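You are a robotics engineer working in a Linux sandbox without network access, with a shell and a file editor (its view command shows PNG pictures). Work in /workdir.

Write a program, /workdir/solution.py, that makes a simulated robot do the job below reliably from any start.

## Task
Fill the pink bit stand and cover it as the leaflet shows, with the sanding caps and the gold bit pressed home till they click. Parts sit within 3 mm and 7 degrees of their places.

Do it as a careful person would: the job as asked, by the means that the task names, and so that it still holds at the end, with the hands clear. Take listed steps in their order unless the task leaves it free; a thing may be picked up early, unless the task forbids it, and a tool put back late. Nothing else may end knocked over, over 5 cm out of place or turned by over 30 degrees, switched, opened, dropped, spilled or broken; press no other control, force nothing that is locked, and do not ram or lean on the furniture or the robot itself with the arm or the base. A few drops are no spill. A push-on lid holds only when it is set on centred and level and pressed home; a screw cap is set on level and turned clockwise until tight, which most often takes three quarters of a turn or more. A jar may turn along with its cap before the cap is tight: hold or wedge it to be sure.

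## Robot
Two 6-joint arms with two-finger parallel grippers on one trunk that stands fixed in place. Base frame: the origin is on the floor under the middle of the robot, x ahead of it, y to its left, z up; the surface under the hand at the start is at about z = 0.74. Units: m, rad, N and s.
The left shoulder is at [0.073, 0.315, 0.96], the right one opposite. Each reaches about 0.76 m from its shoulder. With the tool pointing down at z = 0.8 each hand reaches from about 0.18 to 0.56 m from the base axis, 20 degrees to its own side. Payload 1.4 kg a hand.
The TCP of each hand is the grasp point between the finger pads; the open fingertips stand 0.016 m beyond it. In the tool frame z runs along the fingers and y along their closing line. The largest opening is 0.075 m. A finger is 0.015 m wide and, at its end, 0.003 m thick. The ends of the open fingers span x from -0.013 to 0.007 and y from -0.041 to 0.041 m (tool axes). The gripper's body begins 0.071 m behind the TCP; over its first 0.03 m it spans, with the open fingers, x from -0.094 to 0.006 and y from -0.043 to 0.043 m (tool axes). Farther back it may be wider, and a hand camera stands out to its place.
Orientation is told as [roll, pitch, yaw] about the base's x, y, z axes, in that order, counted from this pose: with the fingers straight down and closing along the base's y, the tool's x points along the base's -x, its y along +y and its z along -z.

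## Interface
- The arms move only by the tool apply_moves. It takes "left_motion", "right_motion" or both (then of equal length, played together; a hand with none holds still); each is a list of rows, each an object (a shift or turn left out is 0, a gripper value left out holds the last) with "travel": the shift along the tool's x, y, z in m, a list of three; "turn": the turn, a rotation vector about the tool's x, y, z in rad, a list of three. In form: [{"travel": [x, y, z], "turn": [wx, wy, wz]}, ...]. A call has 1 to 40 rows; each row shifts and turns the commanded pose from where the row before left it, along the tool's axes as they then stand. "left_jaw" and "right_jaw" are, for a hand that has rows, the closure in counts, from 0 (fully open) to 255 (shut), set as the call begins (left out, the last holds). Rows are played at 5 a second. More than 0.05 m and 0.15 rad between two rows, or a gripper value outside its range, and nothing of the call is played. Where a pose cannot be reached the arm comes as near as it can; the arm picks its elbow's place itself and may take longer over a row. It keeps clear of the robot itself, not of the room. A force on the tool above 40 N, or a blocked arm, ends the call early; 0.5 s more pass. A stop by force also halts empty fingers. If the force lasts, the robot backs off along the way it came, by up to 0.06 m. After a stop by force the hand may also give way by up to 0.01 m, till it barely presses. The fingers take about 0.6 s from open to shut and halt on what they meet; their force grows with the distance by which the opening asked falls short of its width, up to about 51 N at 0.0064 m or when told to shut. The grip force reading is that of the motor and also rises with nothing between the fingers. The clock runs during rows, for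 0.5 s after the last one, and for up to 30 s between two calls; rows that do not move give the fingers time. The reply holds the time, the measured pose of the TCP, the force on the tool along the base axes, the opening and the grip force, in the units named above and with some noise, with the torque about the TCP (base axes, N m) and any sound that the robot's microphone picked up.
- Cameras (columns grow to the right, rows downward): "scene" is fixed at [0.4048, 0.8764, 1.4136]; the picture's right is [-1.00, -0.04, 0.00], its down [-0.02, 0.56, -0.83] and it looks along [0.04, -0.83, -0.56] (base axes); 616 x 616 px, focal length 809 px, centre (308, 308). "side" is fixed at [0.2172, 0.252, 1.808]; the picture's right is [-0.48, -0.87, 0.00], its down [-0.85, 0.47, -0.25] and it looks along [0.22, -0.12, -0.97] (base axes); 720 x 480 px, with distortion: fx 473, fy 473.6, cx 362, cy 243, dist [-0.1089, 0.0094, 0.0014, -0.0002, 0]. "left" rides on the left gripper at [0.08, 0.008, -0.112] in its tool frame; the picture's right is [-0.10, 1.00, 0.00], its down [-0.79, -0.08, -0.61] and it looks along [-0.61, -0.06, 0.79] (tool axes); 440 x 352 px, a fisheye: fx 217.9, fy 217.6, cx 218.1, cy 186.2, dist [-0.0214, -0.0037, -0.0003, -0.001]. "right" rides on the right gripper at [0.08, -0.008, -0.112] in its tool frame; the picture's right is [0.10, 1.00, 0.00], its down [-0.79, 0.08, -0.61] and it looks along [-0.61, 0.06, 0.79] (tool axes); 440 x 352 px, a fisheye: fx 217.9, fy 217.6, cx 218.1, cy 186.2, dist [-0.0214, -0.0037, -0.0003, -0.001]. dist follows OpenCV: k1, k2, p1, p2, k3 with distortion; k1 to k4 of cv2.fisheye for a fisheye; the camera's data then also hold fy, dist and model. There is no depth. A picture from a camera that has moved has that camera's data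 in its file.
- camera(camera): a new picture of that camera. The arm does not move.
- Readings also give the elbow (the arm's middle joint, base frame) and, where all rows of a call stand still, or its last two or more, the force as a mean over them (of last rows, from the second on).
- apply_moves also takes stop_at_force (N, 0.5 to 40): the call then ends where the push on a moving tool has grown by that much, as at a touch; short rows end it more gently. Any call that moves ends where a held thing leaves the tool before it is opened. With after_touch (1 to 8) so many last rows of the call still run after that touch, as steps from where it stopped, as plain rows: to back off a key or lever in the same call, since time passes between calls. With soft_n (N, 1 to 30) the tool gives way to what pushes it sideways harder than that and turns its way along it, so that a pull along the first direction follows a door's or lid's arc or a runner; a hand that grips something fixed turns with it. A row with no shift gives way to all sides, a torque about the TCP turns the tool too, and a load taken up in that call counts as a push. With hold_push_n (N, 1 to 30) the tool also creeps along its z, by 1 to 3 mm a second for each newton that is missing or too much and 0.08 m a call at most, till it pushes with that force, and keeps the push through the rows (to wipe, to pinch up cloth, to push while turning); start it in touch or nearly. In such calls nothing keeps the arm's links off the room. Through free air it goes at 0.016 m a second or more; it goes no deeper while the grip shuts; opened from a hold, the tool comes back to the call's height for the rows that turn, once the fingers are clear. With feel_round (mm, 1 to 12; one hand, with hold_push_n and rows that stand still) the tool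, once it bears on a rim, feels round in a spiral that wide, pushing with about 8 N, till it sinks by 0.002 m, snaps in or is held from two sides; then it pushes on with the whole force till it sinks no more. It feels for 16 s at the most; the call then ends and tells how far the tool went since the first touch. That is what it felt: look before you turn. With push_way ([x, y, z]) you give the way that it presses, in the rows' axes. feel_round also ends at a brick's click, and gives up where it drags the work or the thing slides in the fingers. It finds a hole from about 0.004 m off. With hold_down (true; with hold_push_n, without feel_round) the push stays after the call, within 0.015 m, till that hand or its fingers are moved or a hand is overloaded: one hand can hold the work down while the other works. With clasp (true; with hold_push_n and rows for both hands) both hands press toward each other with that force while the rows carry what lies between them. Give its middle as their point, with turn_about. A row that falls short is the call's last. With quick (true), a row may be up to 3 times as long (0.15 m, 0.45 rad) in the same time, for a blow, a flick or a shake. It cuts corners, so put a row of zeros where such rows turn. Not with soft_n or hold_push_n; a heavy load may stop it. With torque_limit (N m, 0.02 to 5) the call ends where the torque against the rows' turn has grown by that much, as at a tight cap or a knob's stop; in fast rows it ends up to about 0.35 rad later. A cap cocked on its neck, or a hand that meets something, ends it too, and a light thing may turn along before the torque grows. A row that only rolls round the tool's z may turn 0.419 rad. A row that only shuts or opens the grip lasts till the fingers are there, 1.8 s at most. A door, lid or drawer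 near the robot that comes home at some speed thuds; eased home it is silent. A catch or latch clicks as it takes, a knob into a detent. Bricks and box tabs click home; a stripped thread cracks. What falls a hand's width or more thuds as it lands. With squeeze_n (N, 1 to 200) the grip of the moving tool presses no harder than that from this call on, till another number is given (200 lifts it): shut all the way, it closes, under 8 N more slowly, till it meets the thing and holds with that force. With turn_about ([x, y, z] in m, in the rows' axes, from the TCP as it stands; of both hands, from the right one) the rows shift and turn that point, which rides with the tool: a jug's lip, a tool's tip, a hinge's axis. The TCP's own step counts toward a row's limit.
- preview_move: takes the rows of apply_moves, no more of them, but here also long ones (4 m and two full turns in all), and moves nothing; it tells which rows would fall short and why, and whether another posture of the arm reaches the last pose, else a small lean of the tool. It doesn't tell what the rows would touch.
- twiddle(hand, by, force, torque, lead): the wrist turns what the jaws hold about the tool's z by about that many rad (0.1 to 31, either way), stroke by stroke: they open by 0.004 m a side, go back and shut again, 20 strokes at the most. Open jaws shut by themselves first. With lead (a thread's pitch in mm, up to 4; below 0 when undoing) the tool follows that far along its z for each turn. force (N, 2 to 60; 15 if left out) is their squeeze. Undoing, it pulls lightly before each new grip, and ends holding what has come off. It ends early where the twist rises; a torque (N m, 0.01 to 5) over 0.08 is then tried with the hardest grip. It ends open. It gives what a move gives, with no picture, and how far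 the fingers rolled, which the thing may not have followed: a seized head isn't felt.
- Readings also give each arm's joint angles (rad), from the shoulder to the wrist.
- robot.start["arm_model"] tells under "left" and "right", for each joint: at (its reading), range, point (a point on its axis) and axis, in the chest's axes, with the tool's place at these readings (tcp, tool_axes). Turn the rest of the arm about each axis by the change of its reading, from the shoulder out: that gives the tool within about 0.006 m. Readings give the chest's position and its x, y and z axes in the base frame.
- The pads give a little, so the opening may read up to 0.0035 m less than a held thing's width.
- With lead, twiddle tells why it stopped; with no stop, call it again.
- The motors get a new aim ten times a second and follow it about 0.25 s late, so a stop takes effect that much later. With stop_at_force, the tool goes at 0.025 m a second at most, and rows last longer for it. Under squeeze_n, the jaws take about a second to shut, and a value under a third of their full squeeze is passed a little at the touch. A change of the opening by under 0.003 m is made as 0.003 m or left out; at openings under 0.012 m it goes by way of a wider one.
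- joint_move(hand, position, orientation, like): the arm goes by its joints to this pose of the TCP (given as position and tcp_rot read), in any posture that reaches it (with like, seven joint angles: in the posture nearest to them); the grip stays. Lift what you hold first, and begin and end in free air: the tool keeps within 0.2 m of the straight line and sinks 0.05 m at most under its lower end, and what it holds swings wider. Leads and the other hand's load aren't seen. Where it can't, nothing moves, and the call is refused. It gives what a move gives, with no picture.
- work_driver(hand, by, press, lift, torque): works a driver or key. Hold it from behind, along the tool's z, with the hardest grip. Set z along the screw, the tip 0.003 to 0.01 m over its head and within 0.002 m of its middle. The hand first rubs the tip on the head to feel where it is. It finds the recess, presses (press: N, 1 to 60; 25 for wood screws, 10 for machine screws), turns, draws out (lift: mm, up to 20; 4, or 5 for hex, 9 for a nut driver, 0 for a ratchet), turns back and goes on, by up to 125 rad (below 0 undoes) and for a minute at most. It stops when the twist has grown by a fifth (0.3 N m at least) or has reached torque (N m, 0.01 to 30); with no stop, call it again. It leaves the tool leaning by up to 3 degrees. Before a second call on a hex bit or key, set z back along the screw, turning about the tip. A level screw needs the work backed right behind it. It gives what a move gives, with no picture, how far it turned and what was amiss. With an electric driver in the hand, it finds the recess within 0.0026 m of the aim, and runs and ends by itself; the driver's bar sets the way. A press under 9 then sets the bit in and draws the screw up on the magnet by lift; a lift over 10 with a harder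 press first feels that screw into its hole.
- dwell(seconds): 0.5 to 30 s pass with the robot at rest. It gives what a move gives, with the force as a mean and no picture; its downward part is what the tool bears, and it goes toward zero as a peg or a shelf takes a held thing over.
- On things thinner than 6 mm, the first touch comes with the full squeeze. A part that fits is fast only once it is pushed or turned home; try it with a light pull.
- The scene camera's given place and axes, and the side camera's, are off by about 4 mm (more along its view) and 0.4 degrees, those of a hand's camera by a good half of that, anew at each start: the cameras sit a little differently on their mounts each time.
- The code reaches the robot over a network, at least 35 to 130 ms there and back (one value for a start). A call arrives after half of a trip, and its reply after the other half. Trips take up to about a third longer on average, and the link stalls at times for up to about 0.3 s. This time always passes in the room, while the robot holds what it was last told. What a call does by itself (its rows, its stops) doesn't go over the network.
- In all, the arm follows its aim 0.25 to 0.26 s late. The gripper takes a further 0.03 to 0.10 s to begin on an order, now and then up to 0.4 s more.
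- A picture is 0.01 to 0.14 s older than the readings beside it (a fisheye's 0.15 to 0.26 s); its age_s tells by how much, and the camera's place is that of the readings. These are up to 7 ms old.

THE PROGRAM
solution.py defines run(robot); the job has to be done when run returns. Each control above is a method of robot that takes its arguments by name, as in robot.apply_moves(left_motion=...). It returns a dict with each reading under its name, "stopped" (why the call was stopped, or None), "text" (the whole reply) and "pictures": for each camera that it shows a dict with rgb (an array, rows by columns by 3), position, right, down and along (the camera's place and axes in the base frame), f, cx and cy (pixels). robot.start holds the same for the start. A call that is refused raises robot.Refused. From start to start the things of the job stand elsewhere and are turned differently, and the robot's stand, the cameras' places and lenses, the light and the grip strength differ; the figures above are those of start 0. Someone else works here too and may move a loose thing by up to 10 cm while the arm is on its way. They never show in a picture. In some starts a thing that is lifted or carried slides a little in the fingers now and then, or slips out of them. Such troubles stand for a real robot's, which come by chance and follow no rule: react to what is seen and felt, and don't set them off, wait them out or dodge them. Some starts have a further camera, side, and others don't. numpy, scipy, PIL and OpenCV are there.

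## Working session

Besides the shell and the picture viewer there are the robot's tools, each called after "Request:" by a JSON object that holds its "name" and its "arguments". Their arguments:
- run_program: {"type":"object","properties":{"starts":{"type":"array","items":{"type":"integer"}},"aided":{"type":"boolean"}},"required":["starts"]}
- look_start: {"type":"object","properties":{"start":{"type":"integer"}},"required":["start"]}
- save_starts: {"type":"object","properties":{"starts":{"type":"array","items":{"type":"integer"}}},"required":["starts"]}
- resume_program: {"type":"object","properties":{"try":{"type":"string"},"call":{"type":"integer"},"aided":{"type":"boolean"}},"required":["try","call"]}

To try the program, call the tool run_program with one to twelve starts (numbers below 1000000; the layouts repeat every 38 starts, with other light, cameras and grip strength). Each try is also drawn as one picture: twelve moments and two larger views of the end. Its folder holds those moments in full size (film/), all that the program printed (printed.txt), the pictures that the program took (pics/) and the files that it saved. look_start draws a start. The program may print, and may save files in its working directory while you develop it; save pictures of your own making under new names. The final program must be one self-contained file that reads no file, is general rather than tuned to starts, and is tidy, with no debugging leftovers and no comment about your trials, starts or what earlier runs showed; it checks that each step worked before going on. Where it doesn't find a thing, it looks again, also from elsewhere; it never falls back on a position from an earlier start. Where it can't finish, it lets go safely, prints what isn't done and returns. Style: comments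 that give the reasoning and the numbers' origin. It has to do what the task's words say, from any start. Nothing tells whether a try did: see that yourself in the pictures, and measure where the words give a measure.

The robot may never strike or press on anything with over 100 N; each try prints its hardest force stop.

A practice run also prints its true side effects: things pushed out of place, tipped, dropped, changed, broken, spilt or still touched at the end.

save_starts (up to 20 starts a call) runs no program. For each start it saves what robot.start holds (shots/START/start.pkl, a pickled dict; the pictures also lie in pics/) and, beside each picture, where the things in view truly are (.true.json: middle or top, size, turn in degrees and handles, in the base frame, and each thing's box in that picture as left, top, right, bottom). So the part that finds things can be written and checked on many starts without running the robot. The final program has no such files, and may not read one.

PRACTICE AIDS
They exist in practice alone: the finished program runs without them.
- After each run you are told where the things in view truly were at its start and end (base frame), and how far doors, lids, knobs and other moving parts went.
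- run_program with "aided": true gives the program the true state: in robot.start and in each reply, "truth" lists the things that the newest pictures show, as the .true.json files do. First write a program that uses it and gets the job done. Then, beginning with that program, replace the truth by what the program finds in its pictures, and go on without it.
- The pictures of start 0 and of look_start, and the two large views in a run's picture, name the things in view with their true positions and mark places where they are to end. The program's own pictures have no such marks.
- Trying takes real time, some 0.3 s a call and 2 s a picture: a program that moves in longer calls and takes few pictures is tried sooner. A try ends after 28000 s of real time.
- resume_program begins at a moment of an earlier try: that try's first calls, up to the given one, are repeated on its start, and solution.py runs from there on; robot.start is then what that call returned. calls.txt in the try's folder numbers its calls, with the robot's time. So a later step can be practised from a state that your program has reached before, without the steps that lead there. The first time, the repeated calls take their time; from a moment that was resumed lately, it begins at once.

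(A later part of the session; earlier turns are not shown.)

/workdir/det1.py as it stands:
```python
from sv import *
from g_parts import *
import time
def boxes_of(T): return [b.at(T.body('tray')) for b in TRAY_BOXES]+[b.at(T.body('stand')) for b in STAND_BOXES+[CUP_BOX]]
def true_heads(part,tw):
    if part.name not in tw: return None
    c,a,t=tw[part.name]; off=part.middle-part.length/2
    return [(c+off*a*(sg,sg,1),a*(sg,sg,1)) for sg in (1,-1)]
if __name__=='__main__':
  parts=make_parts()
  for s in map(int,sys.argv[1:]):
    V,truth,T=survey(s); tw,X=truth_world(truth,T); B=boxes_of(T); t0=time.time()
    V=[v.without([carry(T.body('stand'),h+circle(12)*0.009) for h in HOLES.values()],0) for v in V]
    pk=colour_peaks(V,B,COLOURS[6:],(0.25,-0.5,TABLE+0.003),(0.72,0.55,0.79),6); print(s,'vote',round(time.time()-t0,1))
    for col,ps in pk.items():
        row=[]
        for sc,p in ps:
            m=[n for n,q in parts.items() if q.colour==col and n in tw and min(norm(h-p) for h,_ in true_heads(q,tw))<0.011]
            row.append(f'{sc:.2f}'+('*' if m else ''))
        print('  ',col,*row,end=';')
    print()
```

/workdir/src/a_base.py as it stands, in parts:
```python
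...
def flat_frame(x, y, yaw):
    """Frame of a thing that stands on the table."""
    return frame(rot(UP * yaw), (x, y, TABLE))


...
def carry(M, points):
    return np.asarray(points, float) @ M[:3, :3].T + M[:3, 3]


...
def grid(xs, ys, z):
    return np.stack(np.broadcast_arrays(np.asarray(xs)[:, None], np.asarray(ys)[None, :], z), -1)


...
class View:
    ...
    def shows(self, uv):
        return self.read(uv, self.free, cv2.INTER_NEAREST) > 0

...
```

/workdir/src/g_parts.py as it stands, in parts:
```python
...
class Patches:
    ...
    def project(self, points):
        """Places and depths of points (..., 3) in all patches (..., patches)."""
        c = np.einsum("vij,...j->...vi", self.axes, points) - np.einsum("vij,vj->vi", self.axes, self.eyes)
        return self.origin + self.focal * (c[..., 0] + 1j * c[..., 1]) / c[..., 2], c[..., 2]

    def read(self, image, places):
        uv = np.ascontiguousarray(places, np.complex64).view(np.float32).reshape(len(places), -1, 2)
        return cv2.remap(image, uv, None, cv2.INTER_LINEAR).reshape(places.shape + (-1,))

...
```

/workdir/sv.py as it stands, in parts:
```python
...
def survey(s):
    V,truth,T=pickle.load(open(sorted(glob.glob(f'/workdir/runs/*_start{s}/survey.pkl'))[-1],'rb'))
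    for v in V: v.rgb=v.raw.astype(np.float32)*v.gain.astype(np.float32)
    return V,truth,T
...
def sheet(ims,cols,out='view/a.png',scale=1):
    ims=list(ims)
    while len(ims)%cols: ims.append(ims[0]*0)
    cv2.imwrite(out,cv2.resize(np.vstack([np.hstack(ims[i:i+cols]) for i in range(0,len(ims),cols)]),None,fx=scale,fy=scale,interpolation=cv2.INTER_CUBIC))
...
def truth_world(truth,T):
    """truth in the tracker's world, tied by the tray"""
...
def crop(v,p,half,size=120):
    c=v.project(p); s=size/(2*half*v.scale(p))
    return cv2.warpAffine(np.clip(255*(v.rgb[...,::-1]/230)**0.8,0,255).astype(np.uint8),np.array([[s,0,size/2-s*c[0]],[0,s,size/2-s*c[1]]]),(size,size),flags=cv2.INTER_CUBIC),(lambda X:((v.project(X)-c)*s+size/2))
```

```bash
cd /workdir; cat t_phys.py devrig.py solution.py dv.py dv3.py sv.py
```

```text
import sys,os; sys.path.insert(0,'/workdir')
from devrig import *
FOG=Room([Box((0.3,-0.6,0),(0.8,0.6,0.80)),Box((0.38,-0.5,0),(0.8,-0.06,0.855)),Box((0.67,-0.6,0),(0.9,0.6,1.1))])
START=int(os.getcwd().split('start')[-1])
class Test:
    def __init__(s,robot):
        s.spy=Spy(robot); s.rig=Rig(s.spy); s.parts=make_parts(); s.dump=[]; s.extra=[]; s.held=None
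    def boxes(s):
        T=s.rig.tracker; return [b.at(T.body('tray')) for b in TRAY_BOXES]+[b.at(T.body('stand')) for b in STAND_BOXES+[CUP_BOX]]
    def fixed(s): B=s.boxes(); return Room(B+s.extra,[box_balls(b) for b in B])
    def loose(s,but=None): return Room([],[p.balls() for p in s.parts.values() if p.centre is not None and p is not but])
    def room(s,but=None): return Room(s.boxes()+s.extra+FOG.boxes[2:],[s.loose(but).balls])
    def look(s,hand,tag=''):
        v=s.rig.look(hand); s.dump.append((tag,slim(v,s.rig),dict(s.spy.truth))); return v
    def see(s,hand,target,az,el,dist,jaw=None,room=FOG):
        target=np.array(target); a=bearing(hand,target)+az*DEG
        want=np.array([np.cos(a)*np.cos(el*DEG),np.sin(a)*np.cos(el*DEG),-np.sin(el*DEG)])
        poses,sight=s.rig.viewpoints(hand,target,room,(dist,dist*1.15,dist*1.3))
        i=np.argmin(angle(sight,want)+2*np.log(norm(sight)))
        s.rig.travel(hand,poses[i],room,jaw=jaw); return s.look(hand,'see')
    def true(s,name):
        t=s.spy.truth[name]; y=(t['yaw']+90)*DEG; tl=t['tilt']*DEG
        return carry(s.X,t['centre']),s.X[:3,:3]@np.array([np.cos(y)*np.sin(tl),np.sin(y)*np.sin(tl),np.cos(tl)])
    def survey(s):
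        rig=s.rig; see=s.see
        for h in HANDS: rig.travel(h,PARKED[h],FOG)
        V=[see('right',(0.48,-0.12,0.75),0,58,0.32), see('right',(0.48,0.0,0.75),10,62,0.26)]; rig.travel('right',PARKED['right'],FOG)
        V+=[see('left',(0.48,0.14,0.75),0,58,0.32), see('left',(0.48,0.05,0.75),-25,65,0.28)]
        t=rig.tracker.body('tray')[:3,3]+UP*0.015
        for az,el,d in ((-70,45,0.2),(-20,85,0.19),(0,42,0.17),(45,60,0.19),(85,45,0.2)): V.append(see('left',t+(0.03*EX if el>80 else 0),az,el,d,0.004))
        sm=s.spy.truth['small mandrel']
        s.X=rig.tracker.body('tray')@inverse(flat_frame(*sm['centre'][:2],(sm['yaw']+90)*DEG)@frame(None,(-0.032,0.016,0)))
        c=s.spy.truth['cover']; s.extra=[Box((-0.1,-0.038,0),(0.1,0.038,0.085),None,s.X@flat_frame(*c['centre'][:2],c['yaw']*DEG)),
                                         Box((-0.014,-0.014,0),(0.014,0.014,0.115),None,s.X@flat_frame(*s.spy.truth['handpiece']['centre'][:2],0))]
        B=s.boxes(); V=[v.without([carry(rig.tracker.body('stand'),h+circle(12)*0.009) for h in HOLES.values()],0) for v in V]
        pk=colour_peaks(V,B,COLOURS[6:],(0.3,-0.1,TABLE+0.003),(0.68,0.45,0.79),8)
        for n,part in s.parts.items():
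            cands=pk[part.colour]
            if n in s.spy.truth: p=min(cands,key=lambda c:norm(s.true(n)[0]-c[1]))[1]
            elif n=='gold': p=cands[0][1]
            else: p=[c for c in cands if min(norm(c[1]-s.parts[k].centre) for k in ('small cap','medium cap'))>0.012][0][1]
            f=Fit(part,Patches(V,p,part.colour,B),p,UP,3*MM,2,lambda c,a:unrest(part,c,a,B))
            if f.axis[2]<-0.8: f.axis=UP
            part.centre,part.axis=f.centre,f.axis
            if f.axis[2]>0.93: part.axis=UP; part.centre[2]=0.746+part.middle
        s.V=V
    def onward(s,part,G):
        holds=holds_of(part)
        return {h:hold_risks(s.rig.arms[h],G,holds,LET_GO,s.fixed(),s.loose(part))[1].min(1)+np.where([k.by_shank for k in holds],np.inf,0) for h in HANDS}
    def pick(s,part,g,squeeze=12):
        rig=s.rig; h=g.hand
        log('pick',part.name,h,f'risk {g.risk:.2f} slant {g.hold.slant/DEG:.0f} h {g.hold.height/MM:.0f} depth {g.hold.origin[2]/MM:.1f} w {g.hold.width/MM:.1f} open {g.opening/MM:.0f} z',g.pose[:3,2].round(2).tolist())
        if norm(rig.pose(OTHER[h])[:3,3]-PARKED[OTHER[h]][:3,3])>0.05: rig.travel(OTHER[h],PARKED[OTHER[h]],s.room())
        rig.travel(h,shifted(g.pose,UP*0.035),s.room(),jaw=g.opening)
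        v=s.look(h,'hover '+part.name)
        rig.line(h,carry(g.pose,g.hold.origin)+UP*0.012-rig.pose(h)[:3,:3]@g.hold.origin); rig.settle(h,carry(g.pose,g.hold.origin)+UP*0.012,g.hold.origin)
        rig.line(h,carry(g.pose,g.hold.origin)-rig.pose(h)[:3,:3]@g.hold.origin); miss=rig.settle(h,carry(g.pose,g.hold.origin),g.hold.origin,tries=2)
        s.look(h,'down '+part.name)
        rig.play(h,[],hold=6,jaw=0,squeeze_n=squeeze); o=rig.opening(h)
        M=inverse(rig.pose(h))@part.frame()
        rig.line(h,rig.pose(h)[:3,3]+UP*0.035)
        log('  marks',v.marks,'miss',miss/MM,'opening',o/MM,rig.opening(h)/MM,'grip',rig.reply[h+'_grip_force'],'turn',gap(rig.pose(h),g.pose)[1]/DEG)
        s.look(h,'lifted '+part.name)
    def watch(s,hand,part,target,n=2):
        rig=s.rig; w=OTHER[hand]; V=[s.look(hand,'own '+part.name)]; room=s.room(part); dirs=[unit(target-V[0].eye)]
        for k in range(n):
            poses,sight=rig.viewpoints(w,target,room,(0.14,0.17,0.2,0.24)); d=unit(sight)
            line=target-sight[:,None]*np.linspace(0.06,1,16)[:,None]
            clear=np.minimum(hand_distance(carry(inverse(rig.pose(hand)),line),rig.opening(hand)),room.distance(line)).min(1)
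            div=np.min([np.arcsin(np.abs(cross(unit(d*(1,1,0)),unit(e*(1,1,0)))[:,2])) for e in dirs],0)
            el=-np.arcsin(d[:,2])
            sc=np.minimum(div,1)-1.2*np.log(norm(sight))-np.abs(el-38*DEG)-np.maximum(0.004-clear,0)*300
            i=sc.argmax(); rig.travel(w,poses[i],room,jaw=0.004); dirs.append(d[i]); V.append(s.look(w,'watch '+part.name))
            log(f'  watch div {div[i]/DEG:.0f} el {el[i]/DEG:.0f} d {norm(sight[i]):.2f} clear {clear[i]/MM:.0f}',V[-1].marks,V[0].marks)
        return V
    def true_frame(s,part,expect):
        c,a=s.true(part.name)
        st=s.spy.truth['stand']; St=flat_frame(*st['centre'][:2],st['yaw']*DEG)@frame(None,(-0.0243,0,0))
        a=max([a,a*(-1,-1,1)],key=lambda x:x@expect[:3,2])
        return frame(turn_onto(UP,a),c-a*part.length/2)
    def insert(s,part,g,G,deep,n=2):
        rig=s.rig; h=g.hand
        poses,risks=hold_risks(rig.arms[h],G,[g.hold],LET_GO,s.fixed(),s.loose(part)); goal=poses[0,risks[0].argmin()]
        log('  goal risk',risks.min().round(2),'z',goal[:3,2].round(2).tolist())
        M=g.hold.M
        rig.travel(h,shifted(goal,UP*(deep+0.012)),s.room(part),part.balls(M))
        s.watch(h,part,carry(rig.pose(h)@M,UP*0.008),n)
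        if part.name in s.spy.truth:
            F=s.true_frame(part,rig.pose(h)@M); E=rig.pose(h)@M
            log('  in hand: foot off',(F[:3,3]-E[:3,3])@rig.pose(h)[:3,:3]/MM,'axis off',angle(F[:3,2],E[:3,2])/DEG,'tilt',angle(F[:3,2],UP)/DEG)
            M=inverse(rig.pose(h))@F
        foot=M[:3,3]
        rig.settle(h,G[:3,3]+UP*(deep+0.004),foot)
        rig.line(h,G[:3,3]-rig.pose(h)[:3,:3]@foot,pace=0.006)
        log('  down miss',(G[:3,3]-carry(rig.pose(h),foot))/MM,rig.reply[h+'_contact_force'],[l for l in rig.reply['text'].splitlines() if 'heard' in l])
        s.look(OTHER[h],'in '+part.name)
        rig.jaws(h,g.hold.width+LET_GO); rig.line(h,rig.pose(h)[:3,3]+UP*0.04)
        s.look(OTHER[h],'after '+part.name)
        if part.name in s.spy.truth:
            F=s.true_frame(part,G); log('  result',(F[:3,3]-G[:3,3])/MM,angle(F[:3,2],UP)/DEG); part.put(F)
        else: part.put(G)
    def press(s,hand,top,force,tag):
        rig=s.rig; arm=rig.arms[hand]; tip=np.array([0.0018,0,TIP])
        az,tl=[a.ravel() for a in np.meshgrid(bearing(hand,top)+np.arange(-60,61,15)*DEG,np.arange(0,46,5)*DEG)]
        poses=placed(tool_axes(az,tl),top+UP*0.008,tip); ok=leeway(arm.angles(poses))>0.15
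        i=np.argmin(np.where(ok,tl+0.1*np.abs(az-bearing(hand,top)),9)); log('press tilt',tl[i]/DEG)
        rig.travel(hand,poses[i],s.room(),jaw=0); s.look(hand,'prepress'); rig.settle(hand,top+UP*0.003,tip)
        for f in force:
            rig.play(hand,[],hold=12,hold_push_n=f,push_way=(-UP@rig.pose(hand)[:3,:3]).tolist()); rig.aim[hand]=reading_pose(rig.reply,hand)
            log('  push',f,(carry(rig.pose(hand),tip)-top)/MM,rig.reply[hand+'_contact_force'],rig.reply['text'].replace('\n',' | ')[:60],[l for l in rig.reply['text'].splitlines() if not l.startswith(('left','right','time','chest'))])
            s.look(OTHER[hand],'push '+tag)
            if tag in s.spy.truth: log('   truth',(s.true(tag)[0]-top)/MM,s.spy.truth[tag]['tilt'])
        rig.line(hand,rig.pose(hand)[:3,3]+UP*0.05); rig.line(hand,rig.pose(hand)[:3,3]+UP*0.02); s.look(OTHER[hand],'pressed '+tag)
        if tag in s.spy.truth: log('   truth',(s.true(tag)[0]-top)/MM,s.spy.truth[tag]['tilt'])
    def bit(s,name):
        part=s.parts[name]; G=s.rig.tracker.body('stand')@frame(None,HOLES[name]-UP*0.010)
        g=best_grasp(s.rig.arms,part.frame(),holds_of(part),s.onward(part,G),s.fixed(),s.loose())
        if g.risk>0.5: log('no grasp',name); return
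        s.pick(part,g); s.insert(part,g,G,0.010)
    def cap(s,size):
        part=s.parts[size+' cap']; m=s.parts[size+' mandrel']; G=frame(None,m.point(m.length)-UP*0.005)
        g=best_grasp(s.rig.arms,part.frame(),holds_of(part),{h:hold_risks(s.rig.arms[h],shifted(G,UP*0.005),holds_of(part),LET_GO,s.fixed(),Room())[1].min(1) for h in HANDS},s.fixed(),s.loose())
        s.pick(part,g,8); s.insert(part,g,G,0.005,1)
        s.press(g.hand,part.point(part.length),(5,12,20,30),part.name)
def station(s,hand,part,M,tag=''):
    rig=s.rig; w=OTHER[hand]; sg=1 if hand=='left' else -1; P=np.array([0.31,0,0.92])
    H=placed(tool_axes(0,35*DEG,-sg*50*DEG),P,(0.008,0,0.014)); d=H[:3,1]*-np.sign(H[2,1])
    W=placed(tool_axes(-sg*30*DEG,-25*DEG,sg*35*DEG),P-d*0.125,rig.arms[w].true_mount[:3,3])
    rig.travel(hand,H,s.room(part),part.balls(M)); rig.travel(w,W,s.room(part),jaw=0.004)
    s.look(w,'station '+part.name+tag); s.dump[-1][1].M=M; s.look(hand,'stown '+part.name+tag); s.dump[-1][1].M=M
    rig.travel(w,PARKED[w],s.room(part))
Test.station=station
def poke(s,h,goal,foot,top,a,b,deep,name):
    rig=s.rig; fwd=unit(goal[:3,2]*(1,1,0)); lat=cross(UP,fwd); aim=top+(a*fwd+b*lat)*MM
    rig.follow(h,rig.straight(h,rig.pose(h),placed(goal,aim+UP*0.008,foot)),0.02)
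    rig.line(h,aim+UP*0.004-rig.pose(h)[:3,:3]@foot); m0=rig.settle(h,aim+UP*0.0035,foot,0.5*MM,4); R=rig.pose(h)[:3,:3]
    rig.line(h,aim-UP*deep-R@foot,pace=0.003); d=carry(rig.pose(h),foot)-top
    s.look(h,'poke'); tr=s.spy.truth.get(name,{'centre':[0,0,0],'tilt':0})
    msg=[(a,b),np.array([m0@fwd,m0@lat,m0[2]])/MM,'end',np.array([d@fwd,d@lat,d[2]])/MM,round(rig.reply[h+'_contact_force'][2]),tr['centre'][2],tr['tilt']]
    ok=d[2]<-deep+0.0016
    if ok:
        rig.line(h,top+(d*(1,1,0))-UP*0.010-R@foot,pace=0.003); d=carry(rig.pose(h),foot)-top; s.look(h,'in'); tr=s.spy.truth.get(name,tr)
        msg+=['deep',np.array([d@fwd,d@lat,d[2]])/MM,round(rig.reply[h+'_contact_force'][2]),tr['centre'][2],tr['tilt']]
    log(*msg); return ok
Test.poke=poke
"""dev only: robot wrapper that records truth and views"""
import sys,pickle,time; sys.path.insert(0,'/workdir/src'); sys.path.insert(0,'/workdir')
from h_plan import *
from sv import key
np.set_printoptions(precision=1,suppress=True,linewidth=170)
class Spy:
    def __init__(s,robot): s.r=robot; s.truth={}; s.Refused=robot.Refused; s.start=robot.start; s.n=0; s.note(robot.start)
    def note(s,r):
        for t in r.get('truth',[]): s.truth[key(t['name'])]=t
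        return r
    def camera(s,camera): s.n+=1; return s.note(s.r.camera(camera=camera))
    def apply_moves(s,**k): s.n+=1; return s.note(s.r.apply_moves(**k))
    def dwell(s,**k): s.n+=1; return s.note(s.r.dwell(**k))
def slim(v,rig):
    w=copy.copy(v); w.rgb=None; w.gain=rig.gain[v.camera].copy(); w.shared={}; w.poses={h:rig.pose(h) for h in HANDS}; w.openings={h:rig.opening(h) for h in HANDS}; w.bodies={n:rig.tracker.body(n) for n in rig.tracker.anchor}; return w
LOG=open('log.txt','a')
def log(*a): print(*a,file=LOG,flush=True)
import sys,os; sys.path.insert(0,'/workdir')
from t_phys import *
K=START//38
def pokes(t):
        rig=t.rig; name='green'; part=t.parts[name]; T=rig.tracker.body('tray')
        hole=min(carry(T,TRAY_HOLES),key=lambda h:norm(h-part.centre)); part.put(frame(None,hole-UP*HOLE_DEPTH))
        G=rig.tracker.body('stand')@frame(None,HOLES[name]-UP*0.010)
        holds=[Hold(part,(55,55,55,35)[K]*DEG,0.033,0.005)]
        g=best_grasp(rig.arms,part.frame(),holds,{'left':np.zeros(1)},t.fixed(),t.loose())
        t.pick(part,g,(200,200,4,200)[K]); h=g.hand; M=g.hold.M; t.station(h,part,M)
        poses,risks=hold_risks(rig.arms[h],G,[g.hold],LET_GO,t.fixed(),t.loose(part)); goal=poses[0,risks[0].argmin()]
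        rig.travel(h,shifted(goal,UP*0.03),t.room(part),part.balls(M)); t.look(h,'own')
        foot=M[:3,3]; rig.line(h,goal[:3,3]+UP*0.016); t.look(h,'own')
        for a in ([-3.5,-2.8,-2.1,-1.4,-0.7,0,0.7,1.4,2.1] if K!=2 else [-1,-2,0,-3,1,-4,2]):
            top=carry(rig.tracker.body('stand'),HOLES[name]); t.poke(h,goal,foot,top,a,0,0.004 if K!=2 else 0.006,name)
            rig.line(h,rig.pose(h)[:3,3]+UP*(0.008-(carry(rig.pose(h),foot)-top)[2]))
        rig.line(h,rig.pose(h)[:3,3]+UP*0.03); t.station(h,part,M,' after')
def capping(t,size):
        rig=t.rig; name=size+' mandrel'; part=t.parts[name]; T=rig.tracker.body('tray')
        hole=min(carry(T,TRAY_HOLES),key=lambda h:norm(h-part.centre)); part.put(frame(None,hole-UP*HOLE_DEPTH))
        G=rig.tracker.body('stand')@frame(None,HOLES[name]-UP*0.010)
        g=best_grasp(rig.arms,part.frame(),holds_of(part),t.onward(part,G),t.fixed(),t.loose())
        t.pick(part,g,200); h=g.hand; M=g.hold.M; t.station(h,part,M)
        poses,risks=hold_risks(rig.arms[h],G,[g.hold],LET_GO,t.fixed(),t.loose(part)); goal=poses[0,risks[0].argmin()]
        rig.travel(h,shifted(goal,UP*0.03),t.room(part),part.balls(M)); t.look(h,'own'); foot=M[:3,3]
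        for a,b in [(0,0),(-1.2,0),(1.2,0),(0,1),(0,-1),(-2.2,0)]:
            top=carry(rig.tracker.body('stand'),HOLES[name])
            if t.poke(h,goal,foot,top,a,b,0.004,name): break
            rig.line(h,rig.pose(h)[:3,3]+UP*0.008)
        rig.jaws(h,g.hold.width+LET_GO); rig.line(h,rig.pose(h)[:3,3]+UP*0.04); t.look(h,'after'); log('mandrel',t.spy.truth[name])
        part.put(frame(None,top-UP*HOLE_DEPTH)); m=part
        part=t.parts[size+' cap']; G=frame(None,m.point(m.length))
        g=best_grasp(rig.arms,part.frame(),holds_of(part),{h:hold_risks(rig.arms[h],shifted(G,UP*0.005),holds_of(part),LET_GO,t.fixed(),Room())[1].min(1) for h in HANDS},t.fixed(),t.loose())
        t.pick(part,g,10); h=g.hand; M=g.hold.M; t.station(h,part,M)
        poses,risks=hold_risks(rig.arms[h],G,[g.hold],LET_GO,t.fixed(),Room()); goal=poses[0,risks[0].argmin()]
        rig.travel(h,shifted(goal,UP*0.015),t.room(part),part.balls(M)); t.look(h,'own'); foot=M[:3,3]; top=G[:3,3]
        rig.settle(h,top+UP*0.003,foot,0.5*MM)
        for dz in (2,5,8):
            rig.line(h,top-UP*dz*MM-rig.pose(h)[:3,:3]@foot,pace=0.003); t.look(h,'capdown'); log('cap down',dz,(carry(rig.pose(h),foot)-top)/MM,rig.reply[h+'_contact_force'],rig.heard('click'),t.spy.truth.get(part.name,{}).get('foot_top_z'))
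        rig.jaws(h,g.hold.width+LET_GO); rig.line(h,rig.pose(h)[:3,3]+UP*0.03); t.look(h,'after'); log('cap',t.spy.truth.get(part.name),t.spy.truth[name])
        part.put(shifted(G,-UP*0.006)); t.see(OTHER[h],top,0,25,0.24,0.004,t.room())
        t.press(h,part.point(part.length),(3,8,15,22,30),part.name); log('cap',t.spy.truth.get(part.name),t.spy.truth[name])
def run(robot):
    t=Test(robot); rig=t.rig
    try:
        t.survey()
        if START%38==3: pokes(t)
        else: capping(t,{2:'small',4:'large',5:'medium'}[START] if START!=4 else 'large')
    except Setback as e: log('SETBACK',e)
    finally: pickle.dump(t.dump,open('dump.pkl','wb'))
    print(t.rig.reply['time_s'],time.process_time())
from sv import *
from h_plan import *
def dump(run):
    D=pickle.load(open(f'runs/{run}/dump.pkl','rb'))
    for t,v,_ in D: v.rgb=v.raw.astype(np.float32)*v.gain.astype(np.float32)
    return D
if __name__=='__main__':
    D=dump(sys.argv[1]); ims=[]
    for t,v,_ in D:
        if any(k in t for k in sys.argv[3:]):
            im=show(v,False); cv2.putText(im,t+' '+''.join(m[0] for m in v.marks),(5,340),0,0.6,(0,255,255),2); ims.append(im)
    sheet(ims,int(sys.argv[2]))
from dv import *
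ims=[]
for run in sys.argv[1:]:
    D=dump(run)
    for t,v,tr in D:
        if t.startswith('station') and 'after' not in t or (run.endswith('79') and t.startswith('station')):
            h=OTHER[v.camera]; P=v.poses[h]; F=P@v.M; o=v.openings[h]
            im,pr=crop(v,carry(P,(0,0,0.008)),0.045,400); im=np.ascontiguousarray(im)
            for p in carry(F,np.array([0,0.025])[:,None]*UP): cv2.circle(im,tuple(int(x) for x in pr(p)),2,(255,255,0),-1)
            for p in carry(P,hand_points(o)[:160]): cv2.circle(im,tuple(int(x) for x in pr(p)),1,(0,255,0),-1)
            cv2.putText(im,run[9:]+' '+t[8:]+' '+''.join(m[0] for m in v.marks),(5,390),0,0.5,(0,255,255),1); ims.append(im)
sheet(ims,4)
import sys,pickle,glob; sys.path.insert(0,'/workdir/src')
from f_rig import *
np.set_printoptions(precision=2,suppress=True,linewidth=170)
def survey(s):
    V,truth,T=pickle.load(open(sorted(glob.glob(f'/workdir/runs/*_start{s}/survey.pkl'))[-1],'rb'))
    for v in V: v.rgb=v.raw.astype(np.float32)*v.gain.astype(np.float32)
    return V,truth,T
def show(v,mask=True):
    im=np.clip(v.rgb*1.15,0,255)[...,::-1].astype(np.uint8).copy()
    if mask: cv2.drawContours(im,cv2.findContours(v.free,cv2.RETR_LIST,cv2.CHAIN_APPROX_NONE)[0],-1,(0,255,0),1)
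    return im
def sheet(ims,cols,out='view/a.png',scale=1):
    ims=list(ims)
    while len(ims)%cols: ims.append(ims[0]*0)
    cv2.imwrite(out,cv2.resize(np.vstack([np.hstack(ims[i:i+cols]) for i in range(0,len(ims),cols)]),None,fx=scale,fy=scale,interpolation=cv2.INTER_CUBIC))
if __name__=='__main__':
    V,truth,T=survey(sys.argv[1]); sheet([show(v) for v in V[1:]],4)
STARTS=[1,2,3,4,5,6,8,10,14,18,23,25,31,37]
def key(n): return n.replace(' polisher','').replace(' brush bit','').replace(' felt bit','').replace('sanding ','').replace('drill ','').replace('clear dust ','').replace('bit ','')
def truth_world(truth,T):
    """truth in the tracker's world, tied by the tray"""
    sm=truth['small mandrel']; yaw=(sm['yaw']+90)*DEG
    Tt=flat_frame(*sm['centre'][:2],yaw)@frame(None,(-0.032,0.016,0)); X=T.body('tray')@inverse(Tt)
    out={}
    for n,t in truth.items():
        y=(t['yaw']+90)*DEG; tl=t['tilt']*DEG
        out[key(n)]=(carry(X,t['centre']),X[:3,:3]@np.array([np.cos(y)*np.sin(tl),np.sin(y)*np.sin(tl),np.cos(tl)]),t)
    return out,X
def crop(v,p,half,size=120):
    c=v.project(p); s=size/(2*half*v.scale(p))
    return cv2.warpAffine(np.clip(255*(v.rgb[...,::-1]/230)**0.8,0,255).astype(np.uint8),np.array([[s,0,size/2-s*c[0]],[0,s,size/2-s*c[1]]]),(size,size),flags=cv2.INTER_CUBIC),(lambda X:((v.project(X)-c)*s+size/2))
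```

```bash
cd /workdir; python sv.py 4; cat det2.py plan1.py; ls runs | tail -30; cat runs/018_start3/log.txt runs/018_start41/log.txt runs/018_start117/log.txt
```

```text
from det1 import *
import os
def peaks_of(s,V,B):
    f=f'cache_pk{s}.pkl'
    if os.path.exists(f): return pickle.load(open(f,'rb'))
    pk=colour_peaks(V,B,COLOURS[6:],(0.25,-0.5,TABLE+0.003),(0.72,0.55,0.79),8); pickle.dump(pk,open(f,'wb')); return pk
def draw(part,c,a,v,half=0.04,size=110):
    im,pr=crop(v,c-(0 if part.is_cap else 0.012)*a,half if not part.is_cap else 0.025,size)
    u,w=across(a); pts=np.concatenate([c+(z-part.middle)*a+r*(circle(16)[:,:1]*u+circle(16)[:,1:2]*w) for z,r in part.profile])
    h=cv2.convexHull((pr(pts)*16).astype(np.int32)); 
    for p in h[::1,0]: cv2.circle(im,tuple(int(x/16) for x in p),0,(255,255,0),-1)
    f=pr(c-part.middle*a); cv2.circle(im,tuple(int(x) for x in f),2,(0,0,255),1)
    return im
if __name__=='__main__':
  parts=make_parts()
  for s in map(int,sys.argv[1:]):
    V,truth,T=survey(s); tw,X=truth_world(truth,T); B=boxes_of(T)
    V=[v.without([carry(T.body('stand'),h+circle(12)*0.009) for h in HOLES.values()],0) for v in V]
    pk=peaks_of(s,V,B); ims=[]; t0=time.time(); out=[]
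    for n,part in parts.items():
        th=true_heads(part,tw)
        cands=pk[part.colour]
        if th is not None:
            sc,p=min(cands,key=lambda c:min(norm(h-c[1]) for h,_ in th))
            if min(norm(h-p) for h,_ in th)>0.012: out.append(f'{n}: no peak'); continue
        elif n=='gold': sc,p=cands[0]
        else: continue
        P=Patches(V,p,part.colour,B)
        f=Fit(part,P,p,UP,3*MM,2,lambda c,a:unrest(part,c,a,B))
        if th is not None:
            h,a=min(th,key=lambda t:norm(t[0]-f.centre)+0.001*angle(t[1],f.axis))
            out.append(f'{n[:8]}: {norm(h-f.centre)/MM:.1f}mm {angle(a,f.axis)/DEG:.0f}d q{f.quality:.2f} l{f.line:.2f} v{f.visible:.1f}')
        for v in P.views[:3]: ims.append(draw(part,f.centre,f.axis,v))
    print(s,round(time.time()-t0,1),' | '.join(out))
    sheet(ims,9,f'view/fit{s}.png',1.3)
from det2 import *
from h_plan import *
def fit_all(s):
    f=f'cache_fit{s}.pkl'
    V,truth,T=survey(s); tw,X=truth_world(truth,T); B=boxes_of(T); parts=make_parts()
    if os.path.exists(f): res=pickle.load(open(f,'rb'))
    else:
        V=[v.without([carry(T.body('stand'),h+circle(12)*0.009) for h in HOLES.values()],0) for v in V]
        pk=peaks_of(s,V,B); res={}
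        for n,part in parts.items():
            th=true_heads(part,tw); cands=pk[part.colour]
            if th is not None: sc,p=min(cands,key=lambda c:min(norm(h-c[1]) for h,_ in th))
            elif n=='gold': sc,p=cands[0]
            else: sc,p=[c for c in cands if min(norm(c[1]-res[k][0]) for k in ('small cap','medium cap'))>0.012][0]
            P=Patches(V,p,part.colour,B)
            ff=Fit(part,P,p,UP,3*MM,2,lambda c,a:unrest(part,c,a,B)); res[n]=(ff.centre,ff.axis)
            if th is not None: res[n]=min(th,key=lambda t:norm(t[0]-ff.centre)+0.001*angle(t[1],ff.axis))
        pickle.dump(res,open(f,'wb'))
    for n,p in parts.items(): p.centre,p.axis=res[n]
    return parts,T,B,tw
if __name__=='__main__':
  for s in map(int,sys.argv[1:]):
    parts,T,B,tw=fit_all(s); S=T.body('stand'); t0=time.time(); row=[]
    for n,part in parts.items():
        near=[p.balls() for p in parts.values() if norm(p.centre-part.centre)<0.2]
        fixed=Room(B,[box_balls(b) for b in B]); loose=Room([],near); holds=holds_of(part)
        if n in HOLES: G=S@frame(None,HOLES[n]-UP*0.010)
        elif part.is_cap: G=S@frame(None,HOLES[n.replace('cap','mandrel')]+UP*0.02)
        else: G=S@frame(None,CUP+UP*0.05)
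        on={}
        for h in HANDS:
            on[h]=hold_risks(T.arms[h],G,holds,LET_GO,fixed,Room())[1].min(1)+np.where([k.by_shank for k in holds],np.inf,0)
        d=best_grasp(T.arms,part.frame(),holds,on,fixed,loose)
        a=best_grasp(T.arms,part.frame(),holds,{h:np.zeros(len(holds)) for h in HANDS},fixed,loose)
        row.append(f'{n[:3]}{"^" if part.axis[2]>0.9 else "_"} {d.risk:.2f}/{a.risk:.2f}')
        part.put(G@frame(None,-UP*0.004))
    print(s,round(time.time()-t0),len(holds),' '.join(row))
014_start2
015_start10
015_start14
015_start18
015_start23
015_start25
015_start3
015_start31
015_start37
015_start4
015_start5
015_start6
015_start8
016_start1
016_start2
016_start3
016_start4
017_start117
017_start155
017_start193
017_start3
017_start41
017_start79
018_start117
018_start2
018_start3
018_start4
018_start41
018_start5
018_start79
pick green left risk 0.01 slant 55 h 33 depth 5.0 w 12.0 open 26 z [0.77, 0.28, -0.57]
  marks ['tray', 'stand'] miss [ 0.2 -0.3  0.1] opening 10.8 10.8 grip 51.7 turn 0.5118159901238823
(-3.5, 0) [-0.1  0.1 -0.4] end [-2.1 -0.3 -2.1] 2 0.779 0
(-2.8, 0) [ 0.4 -0.2  0.5] end [-0.8 -0.6  0. ] 5 0.781 0
(-2.1, 0) [0.  0.5 0.5] end [-1.5  0.3 -2.8] 2 0.778 0 deep [-2.   0.2 -9.8] 1 0.771 0
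(-1.4, 0) [ 0.  -0.1 -0.5] end [-1.7 -0.2 -4.5] 3 0.777 0 deep [-1.6  0.1 -9.2] 1 0.772 0
(-0.7, 0) [ 0.2 -0.1 -0.4] end [-0.7 -0.7 -1.2] 10 0.781 0
(0, 0) [0.4 0.  0.2] end [-0.  -0.8 -0.3] 11 0.781 0
(0.7, 0) [-0.1 -0.5  0.3] end [ 0.1 -0.9 -0.2] 11 0.781 1
(1.4, 0) [-0.4  0.1 -0.2] end [ 1.7 -0.7  1.2] 14 0.783 1
(2.1, 0) [-0.6  0.2 -0.3] end [6.  0.5 2.1] 9 0.783 1
pick green left risk 0.01 slant 55 h 33 depth 5.0 w 12.0 open 26 z [0.77, 0.28, -0.57]
  marks ['tray', 'stand'] miss [-0.3 -1.2  0.6] opening 10.9 10.9 grip 51.7 turn 0.47701548710877045
(-3.5, 0) [ 0.   0.2 -0.4] end [-1.7 -0.2 -2. ] 2 0.78 0
(-2.8, 0) [-0.8 -0.1 -0.3] end [-2.1  0.7 -1.5] 1 0.78 1
(-2.1, 0) [ 0.1 -0.6  0.4] end [-0.6 -0.6 -1. ] 5 0.781 0
(-1.4, 0) [-0.7 -1.  -0.6] end [-1.9  0.2 -3.5] 2 0.778 1 deep [ -1.6  -0.3 -10.1] 3 0.772 1
(-0.7, 0) [ 0.2 -0.7 -0.1] end [-0.1 -1.3 -1. ] 8 0.781 1
(0, 0) [ 0.  -0.1 -0.1] end [ 0.2 -0.5 -0.8] 9 0.781 0
(0.7, 0) [-0.3 -0.4  0. ] end [ 1.6 -0.5  0.8] 9 0.783 0
(1.4, 0) [-0.2 -0.3 -0. ] end [5.5 0.4 1. ] 8 0.783 1
(2.1, 0) [-0.3 -0.7  0. ] end [6.  0.6 1. ] 8 0.783 0
pick green left risk 0.01 slant 35 h 33 depth 5.0 w 12.0 open 26 z [0.2, -0.54, -0.82]
  marks ['tray', 'stand'] miss [-0.8  0.2  0. ] opening 10.7 10.7 grip 51.2 turn 0.7154111149339374
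(-3.5, 0) [ 0.3  0.2 -0.2] end [-3.8 -0.1 -0.7] 9 0.783 0
(-2.8, 0) [-0.   0.2  0.1] end [-2.8  0.4  0.2] 10 0.783 0
(-2.1, 0) [ 0.1  0.1 -0.3] end [-2.3 -0.2  0.5] 10 0.783 0
(-1.4, 0) [-0.8  0.3  0.2] end [ 0.7 -0.2 -1.7] 3 0.78 0
(-0.7, 0) [-0.   0.4  0.1] end [ 0.4  0.3 -2.7] 2 0.779 1 deep [  0.3   0.1 -10. ] 2 0.772 1
(0, 0) [-0.8 -0.7 -0.3] end [ 0.7 -0.6 -3.6] -2 0.778 0 deep [ 0.3 -0.4 -9.9] 1 0.772 0
(0.7, 0) [-0.2 -0.1 -0.3] end [ 0.2  0.2 -3.4] 1 0.779 0 deep [  0.2   0.1 -10.5] 2 0.772 0
(1.4, 0) [0.3 0.4 0.2] end [ 1.  -0.1 -1.4] 6 0.781 0
(2.1, 0) [-0.7 -0.2 -0.6] end [ 2.1  0.2 -0.7] 6 0.782 1
```

View /workdir/start0/pics/000_scene.png

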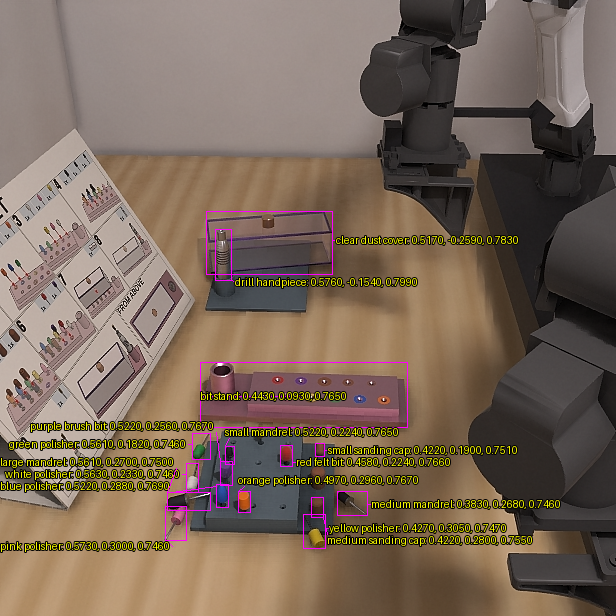

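View /workdir/view/a.png

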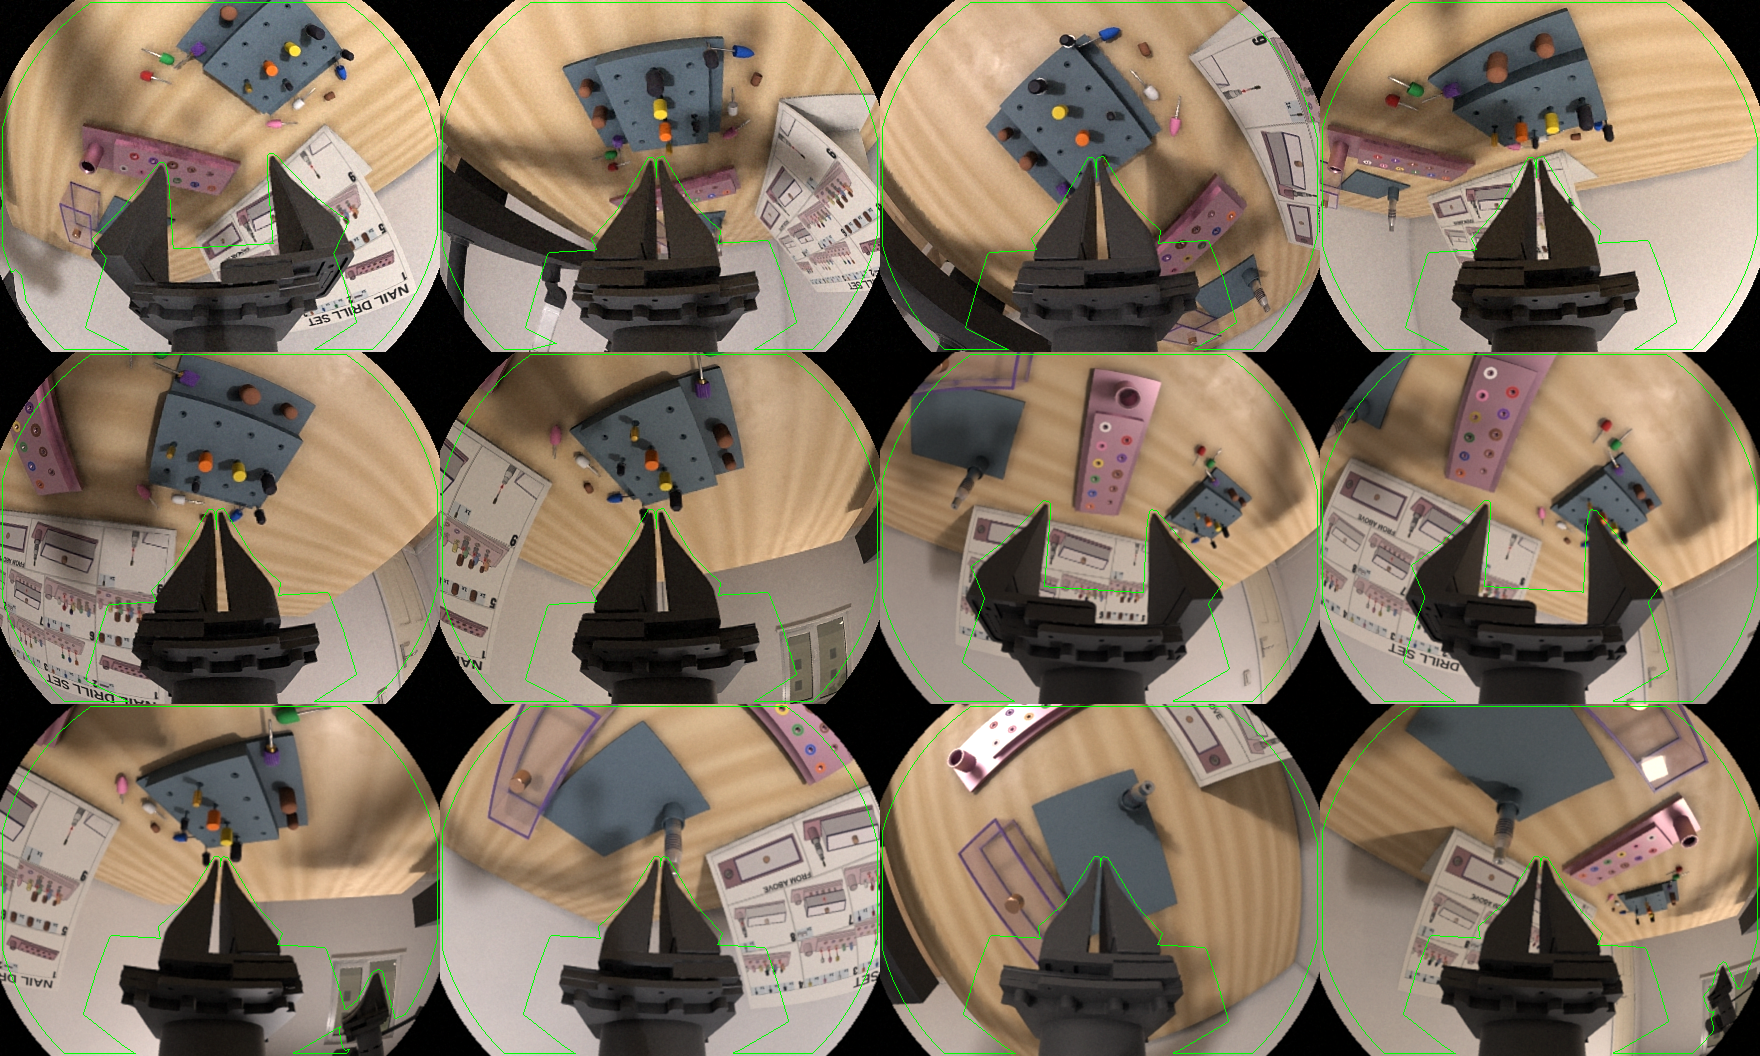

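```bash
cd /workdir; cat > big1.py <<'E'
from sv import *
ims=[]
for s in (1,2,3,5):
    V,truth,T=survey(s); tw,X=truth_world(truth,T)
    print(s,{k:(t['centre'],t['size'] if 'size' in t else None,t['yaw'],t['tilt']) for k,(c,a,t) in tw.items() if k in('cover','handpiece')})
    for v in V[10:13]:
        ims.append(crop(v,tw['cover'][0],0.125,300)[0])
    for v in V[10:13]:
        ims.append(crop(v,tw['handpiece'][0],0.07,300)[0])
print(tw['cover'][2])
sheet(ims,6)
E
python big1.py
```

```text
1 {'handpiece': ([0.635, -0.307, 0.799], [0.02, 0.02, 0.106], -85.0, 0), 'cover': ([0.545, -0.413, 0.783], [0.194, 0.072, 0.075], -106.0, 0)}
2 {'handpiece': ([0.579, -0.226, 0.799], [0.02, 0.02, 0.106], -87.0, 0), 'cover': ([0.431, -0.345, 0.782], [0.194, 0.072, 0.075], 61.0, 3)}
3 {'handpiece': ([0.581, -0.23, 0.799], [0.02, 0.02, 0.106], -86.0, 0), 'cover': ([0.452, -0.259, 0.783], [0.194, 0.072, 0.075], -151.0, 3)}
5 {'handpiece': ([0.569, -0.23, 0.799], [0.02, 0.02, 0.106], -76.0, 0), 'cover': ([0.464, -0.332, 0.782], [0.194, 0.072, 0.075], 96.0, 5)}
{'name': 'clear dust cover', 'centre': [0.464, -0.332, 0.782], 'size': [0.194, 0.072, 0.075], 'yaw': 96.0, 'tilt': 5, 'foot_top_z': [0.74, 0.825]}
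```

View /workdir/view/a.png

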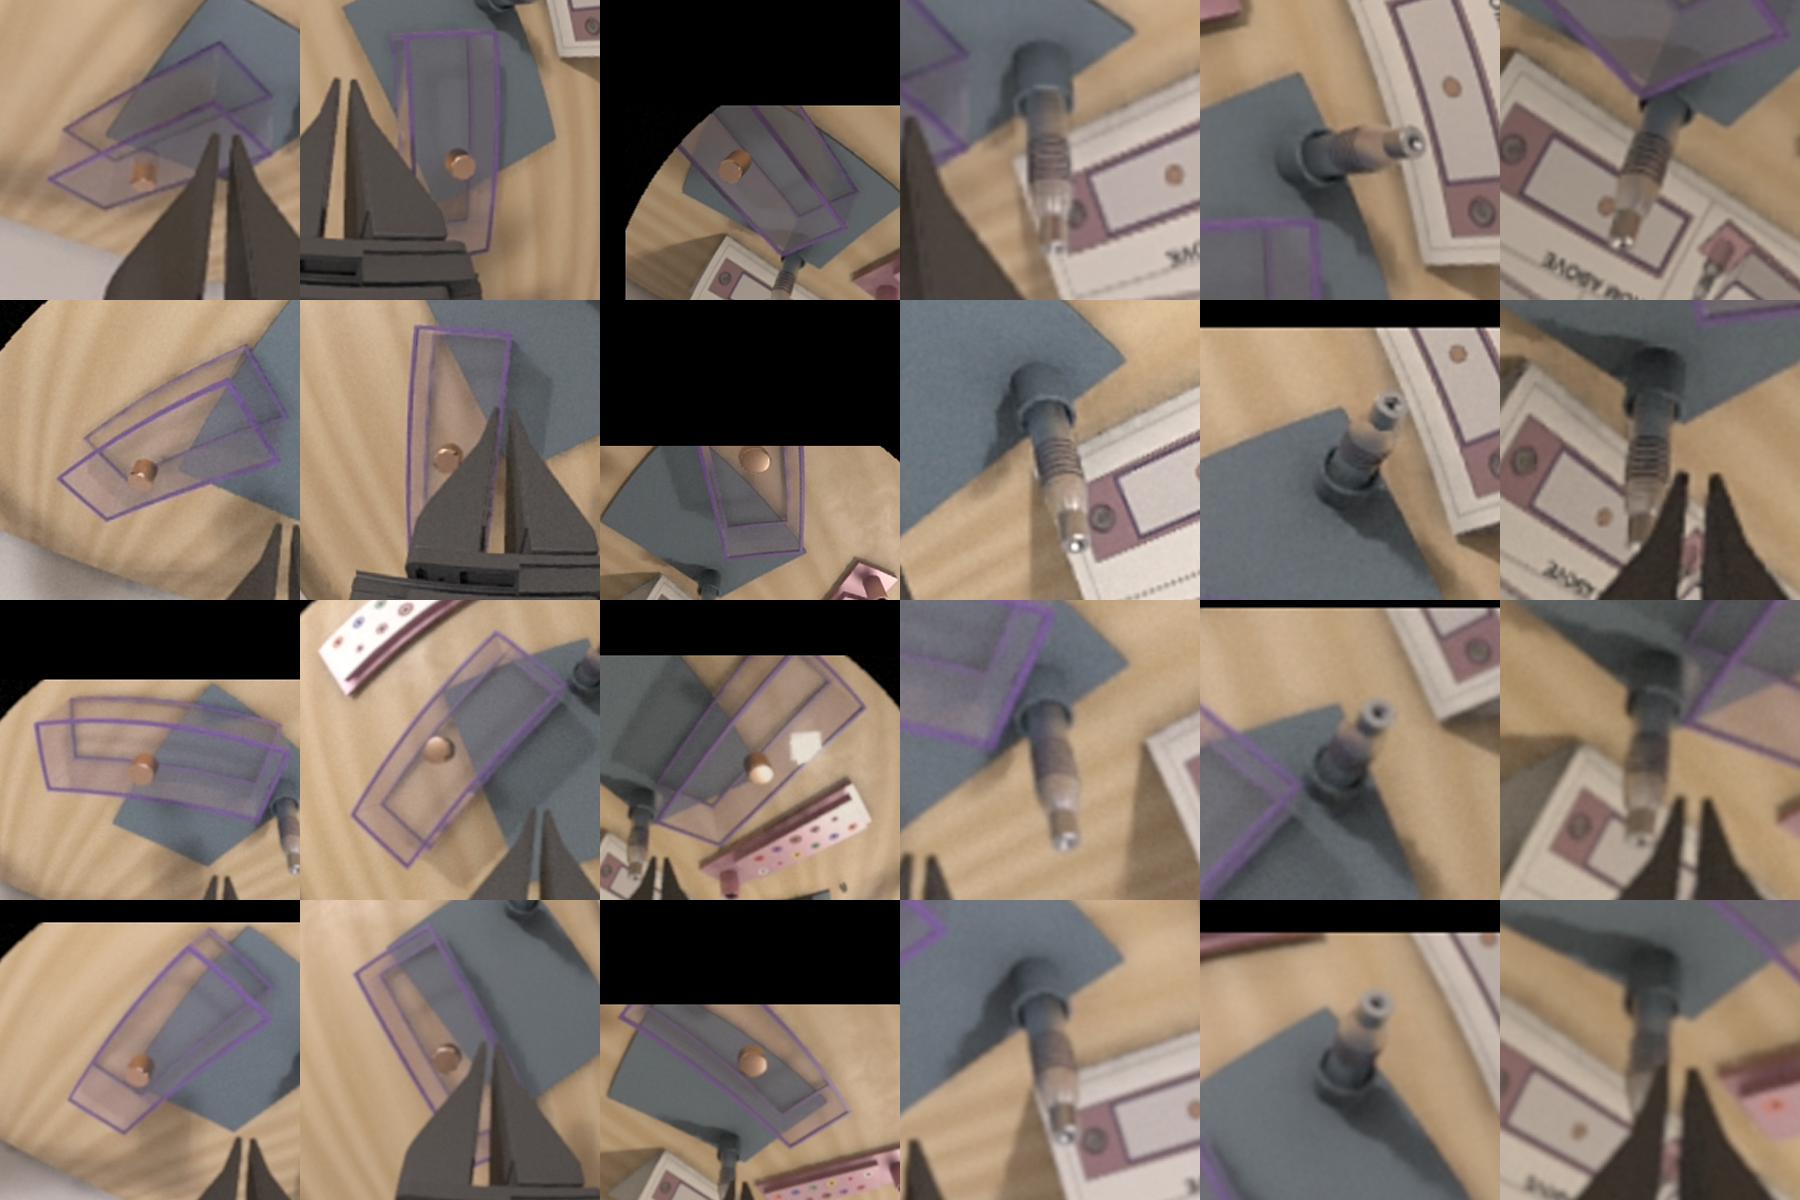

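```bash
cd /workdir; cat > big2.py <<'E'
from sv import *
ims=[]
def ortho(v,M,xs,ys,z):
    P=carry(M,grid(xs,ys,z)); uv=v.project(P); im=np.clip(v.read(uv)*1.3,0,255)*v.shows(uv)[...,None]
    return im[...,::-1].astype(np.uint8).copy()
if __name__=='__main__':
  for s in (2,4,5,6,8,10):
    V,truth,T=survey(s); tw,X=truth_world(truth,T); c,a,t=tw['handpiece']
    M=X@flat_frame(*t['centre'][:2],(t['yaw']+90)*DEG)
    for v in V[10:12]:
        im=ortho(v,M,np.arange(-0.17,0.05,0.0007),np.arange(-0.17,0.05,0.0007),0.006)
        for k in range(-16,5,2):
            i=int((k*0.01+0.17)/0.0007); im[i,::4]=(0,255,255) if k==0 else (255,255,255); im[::4,i]=(0,255,255) if k==0 else (255,255,255)
        ims.append(im)
  sheet(ims,4)
E
python big2.py
```

```text
(no output)
```

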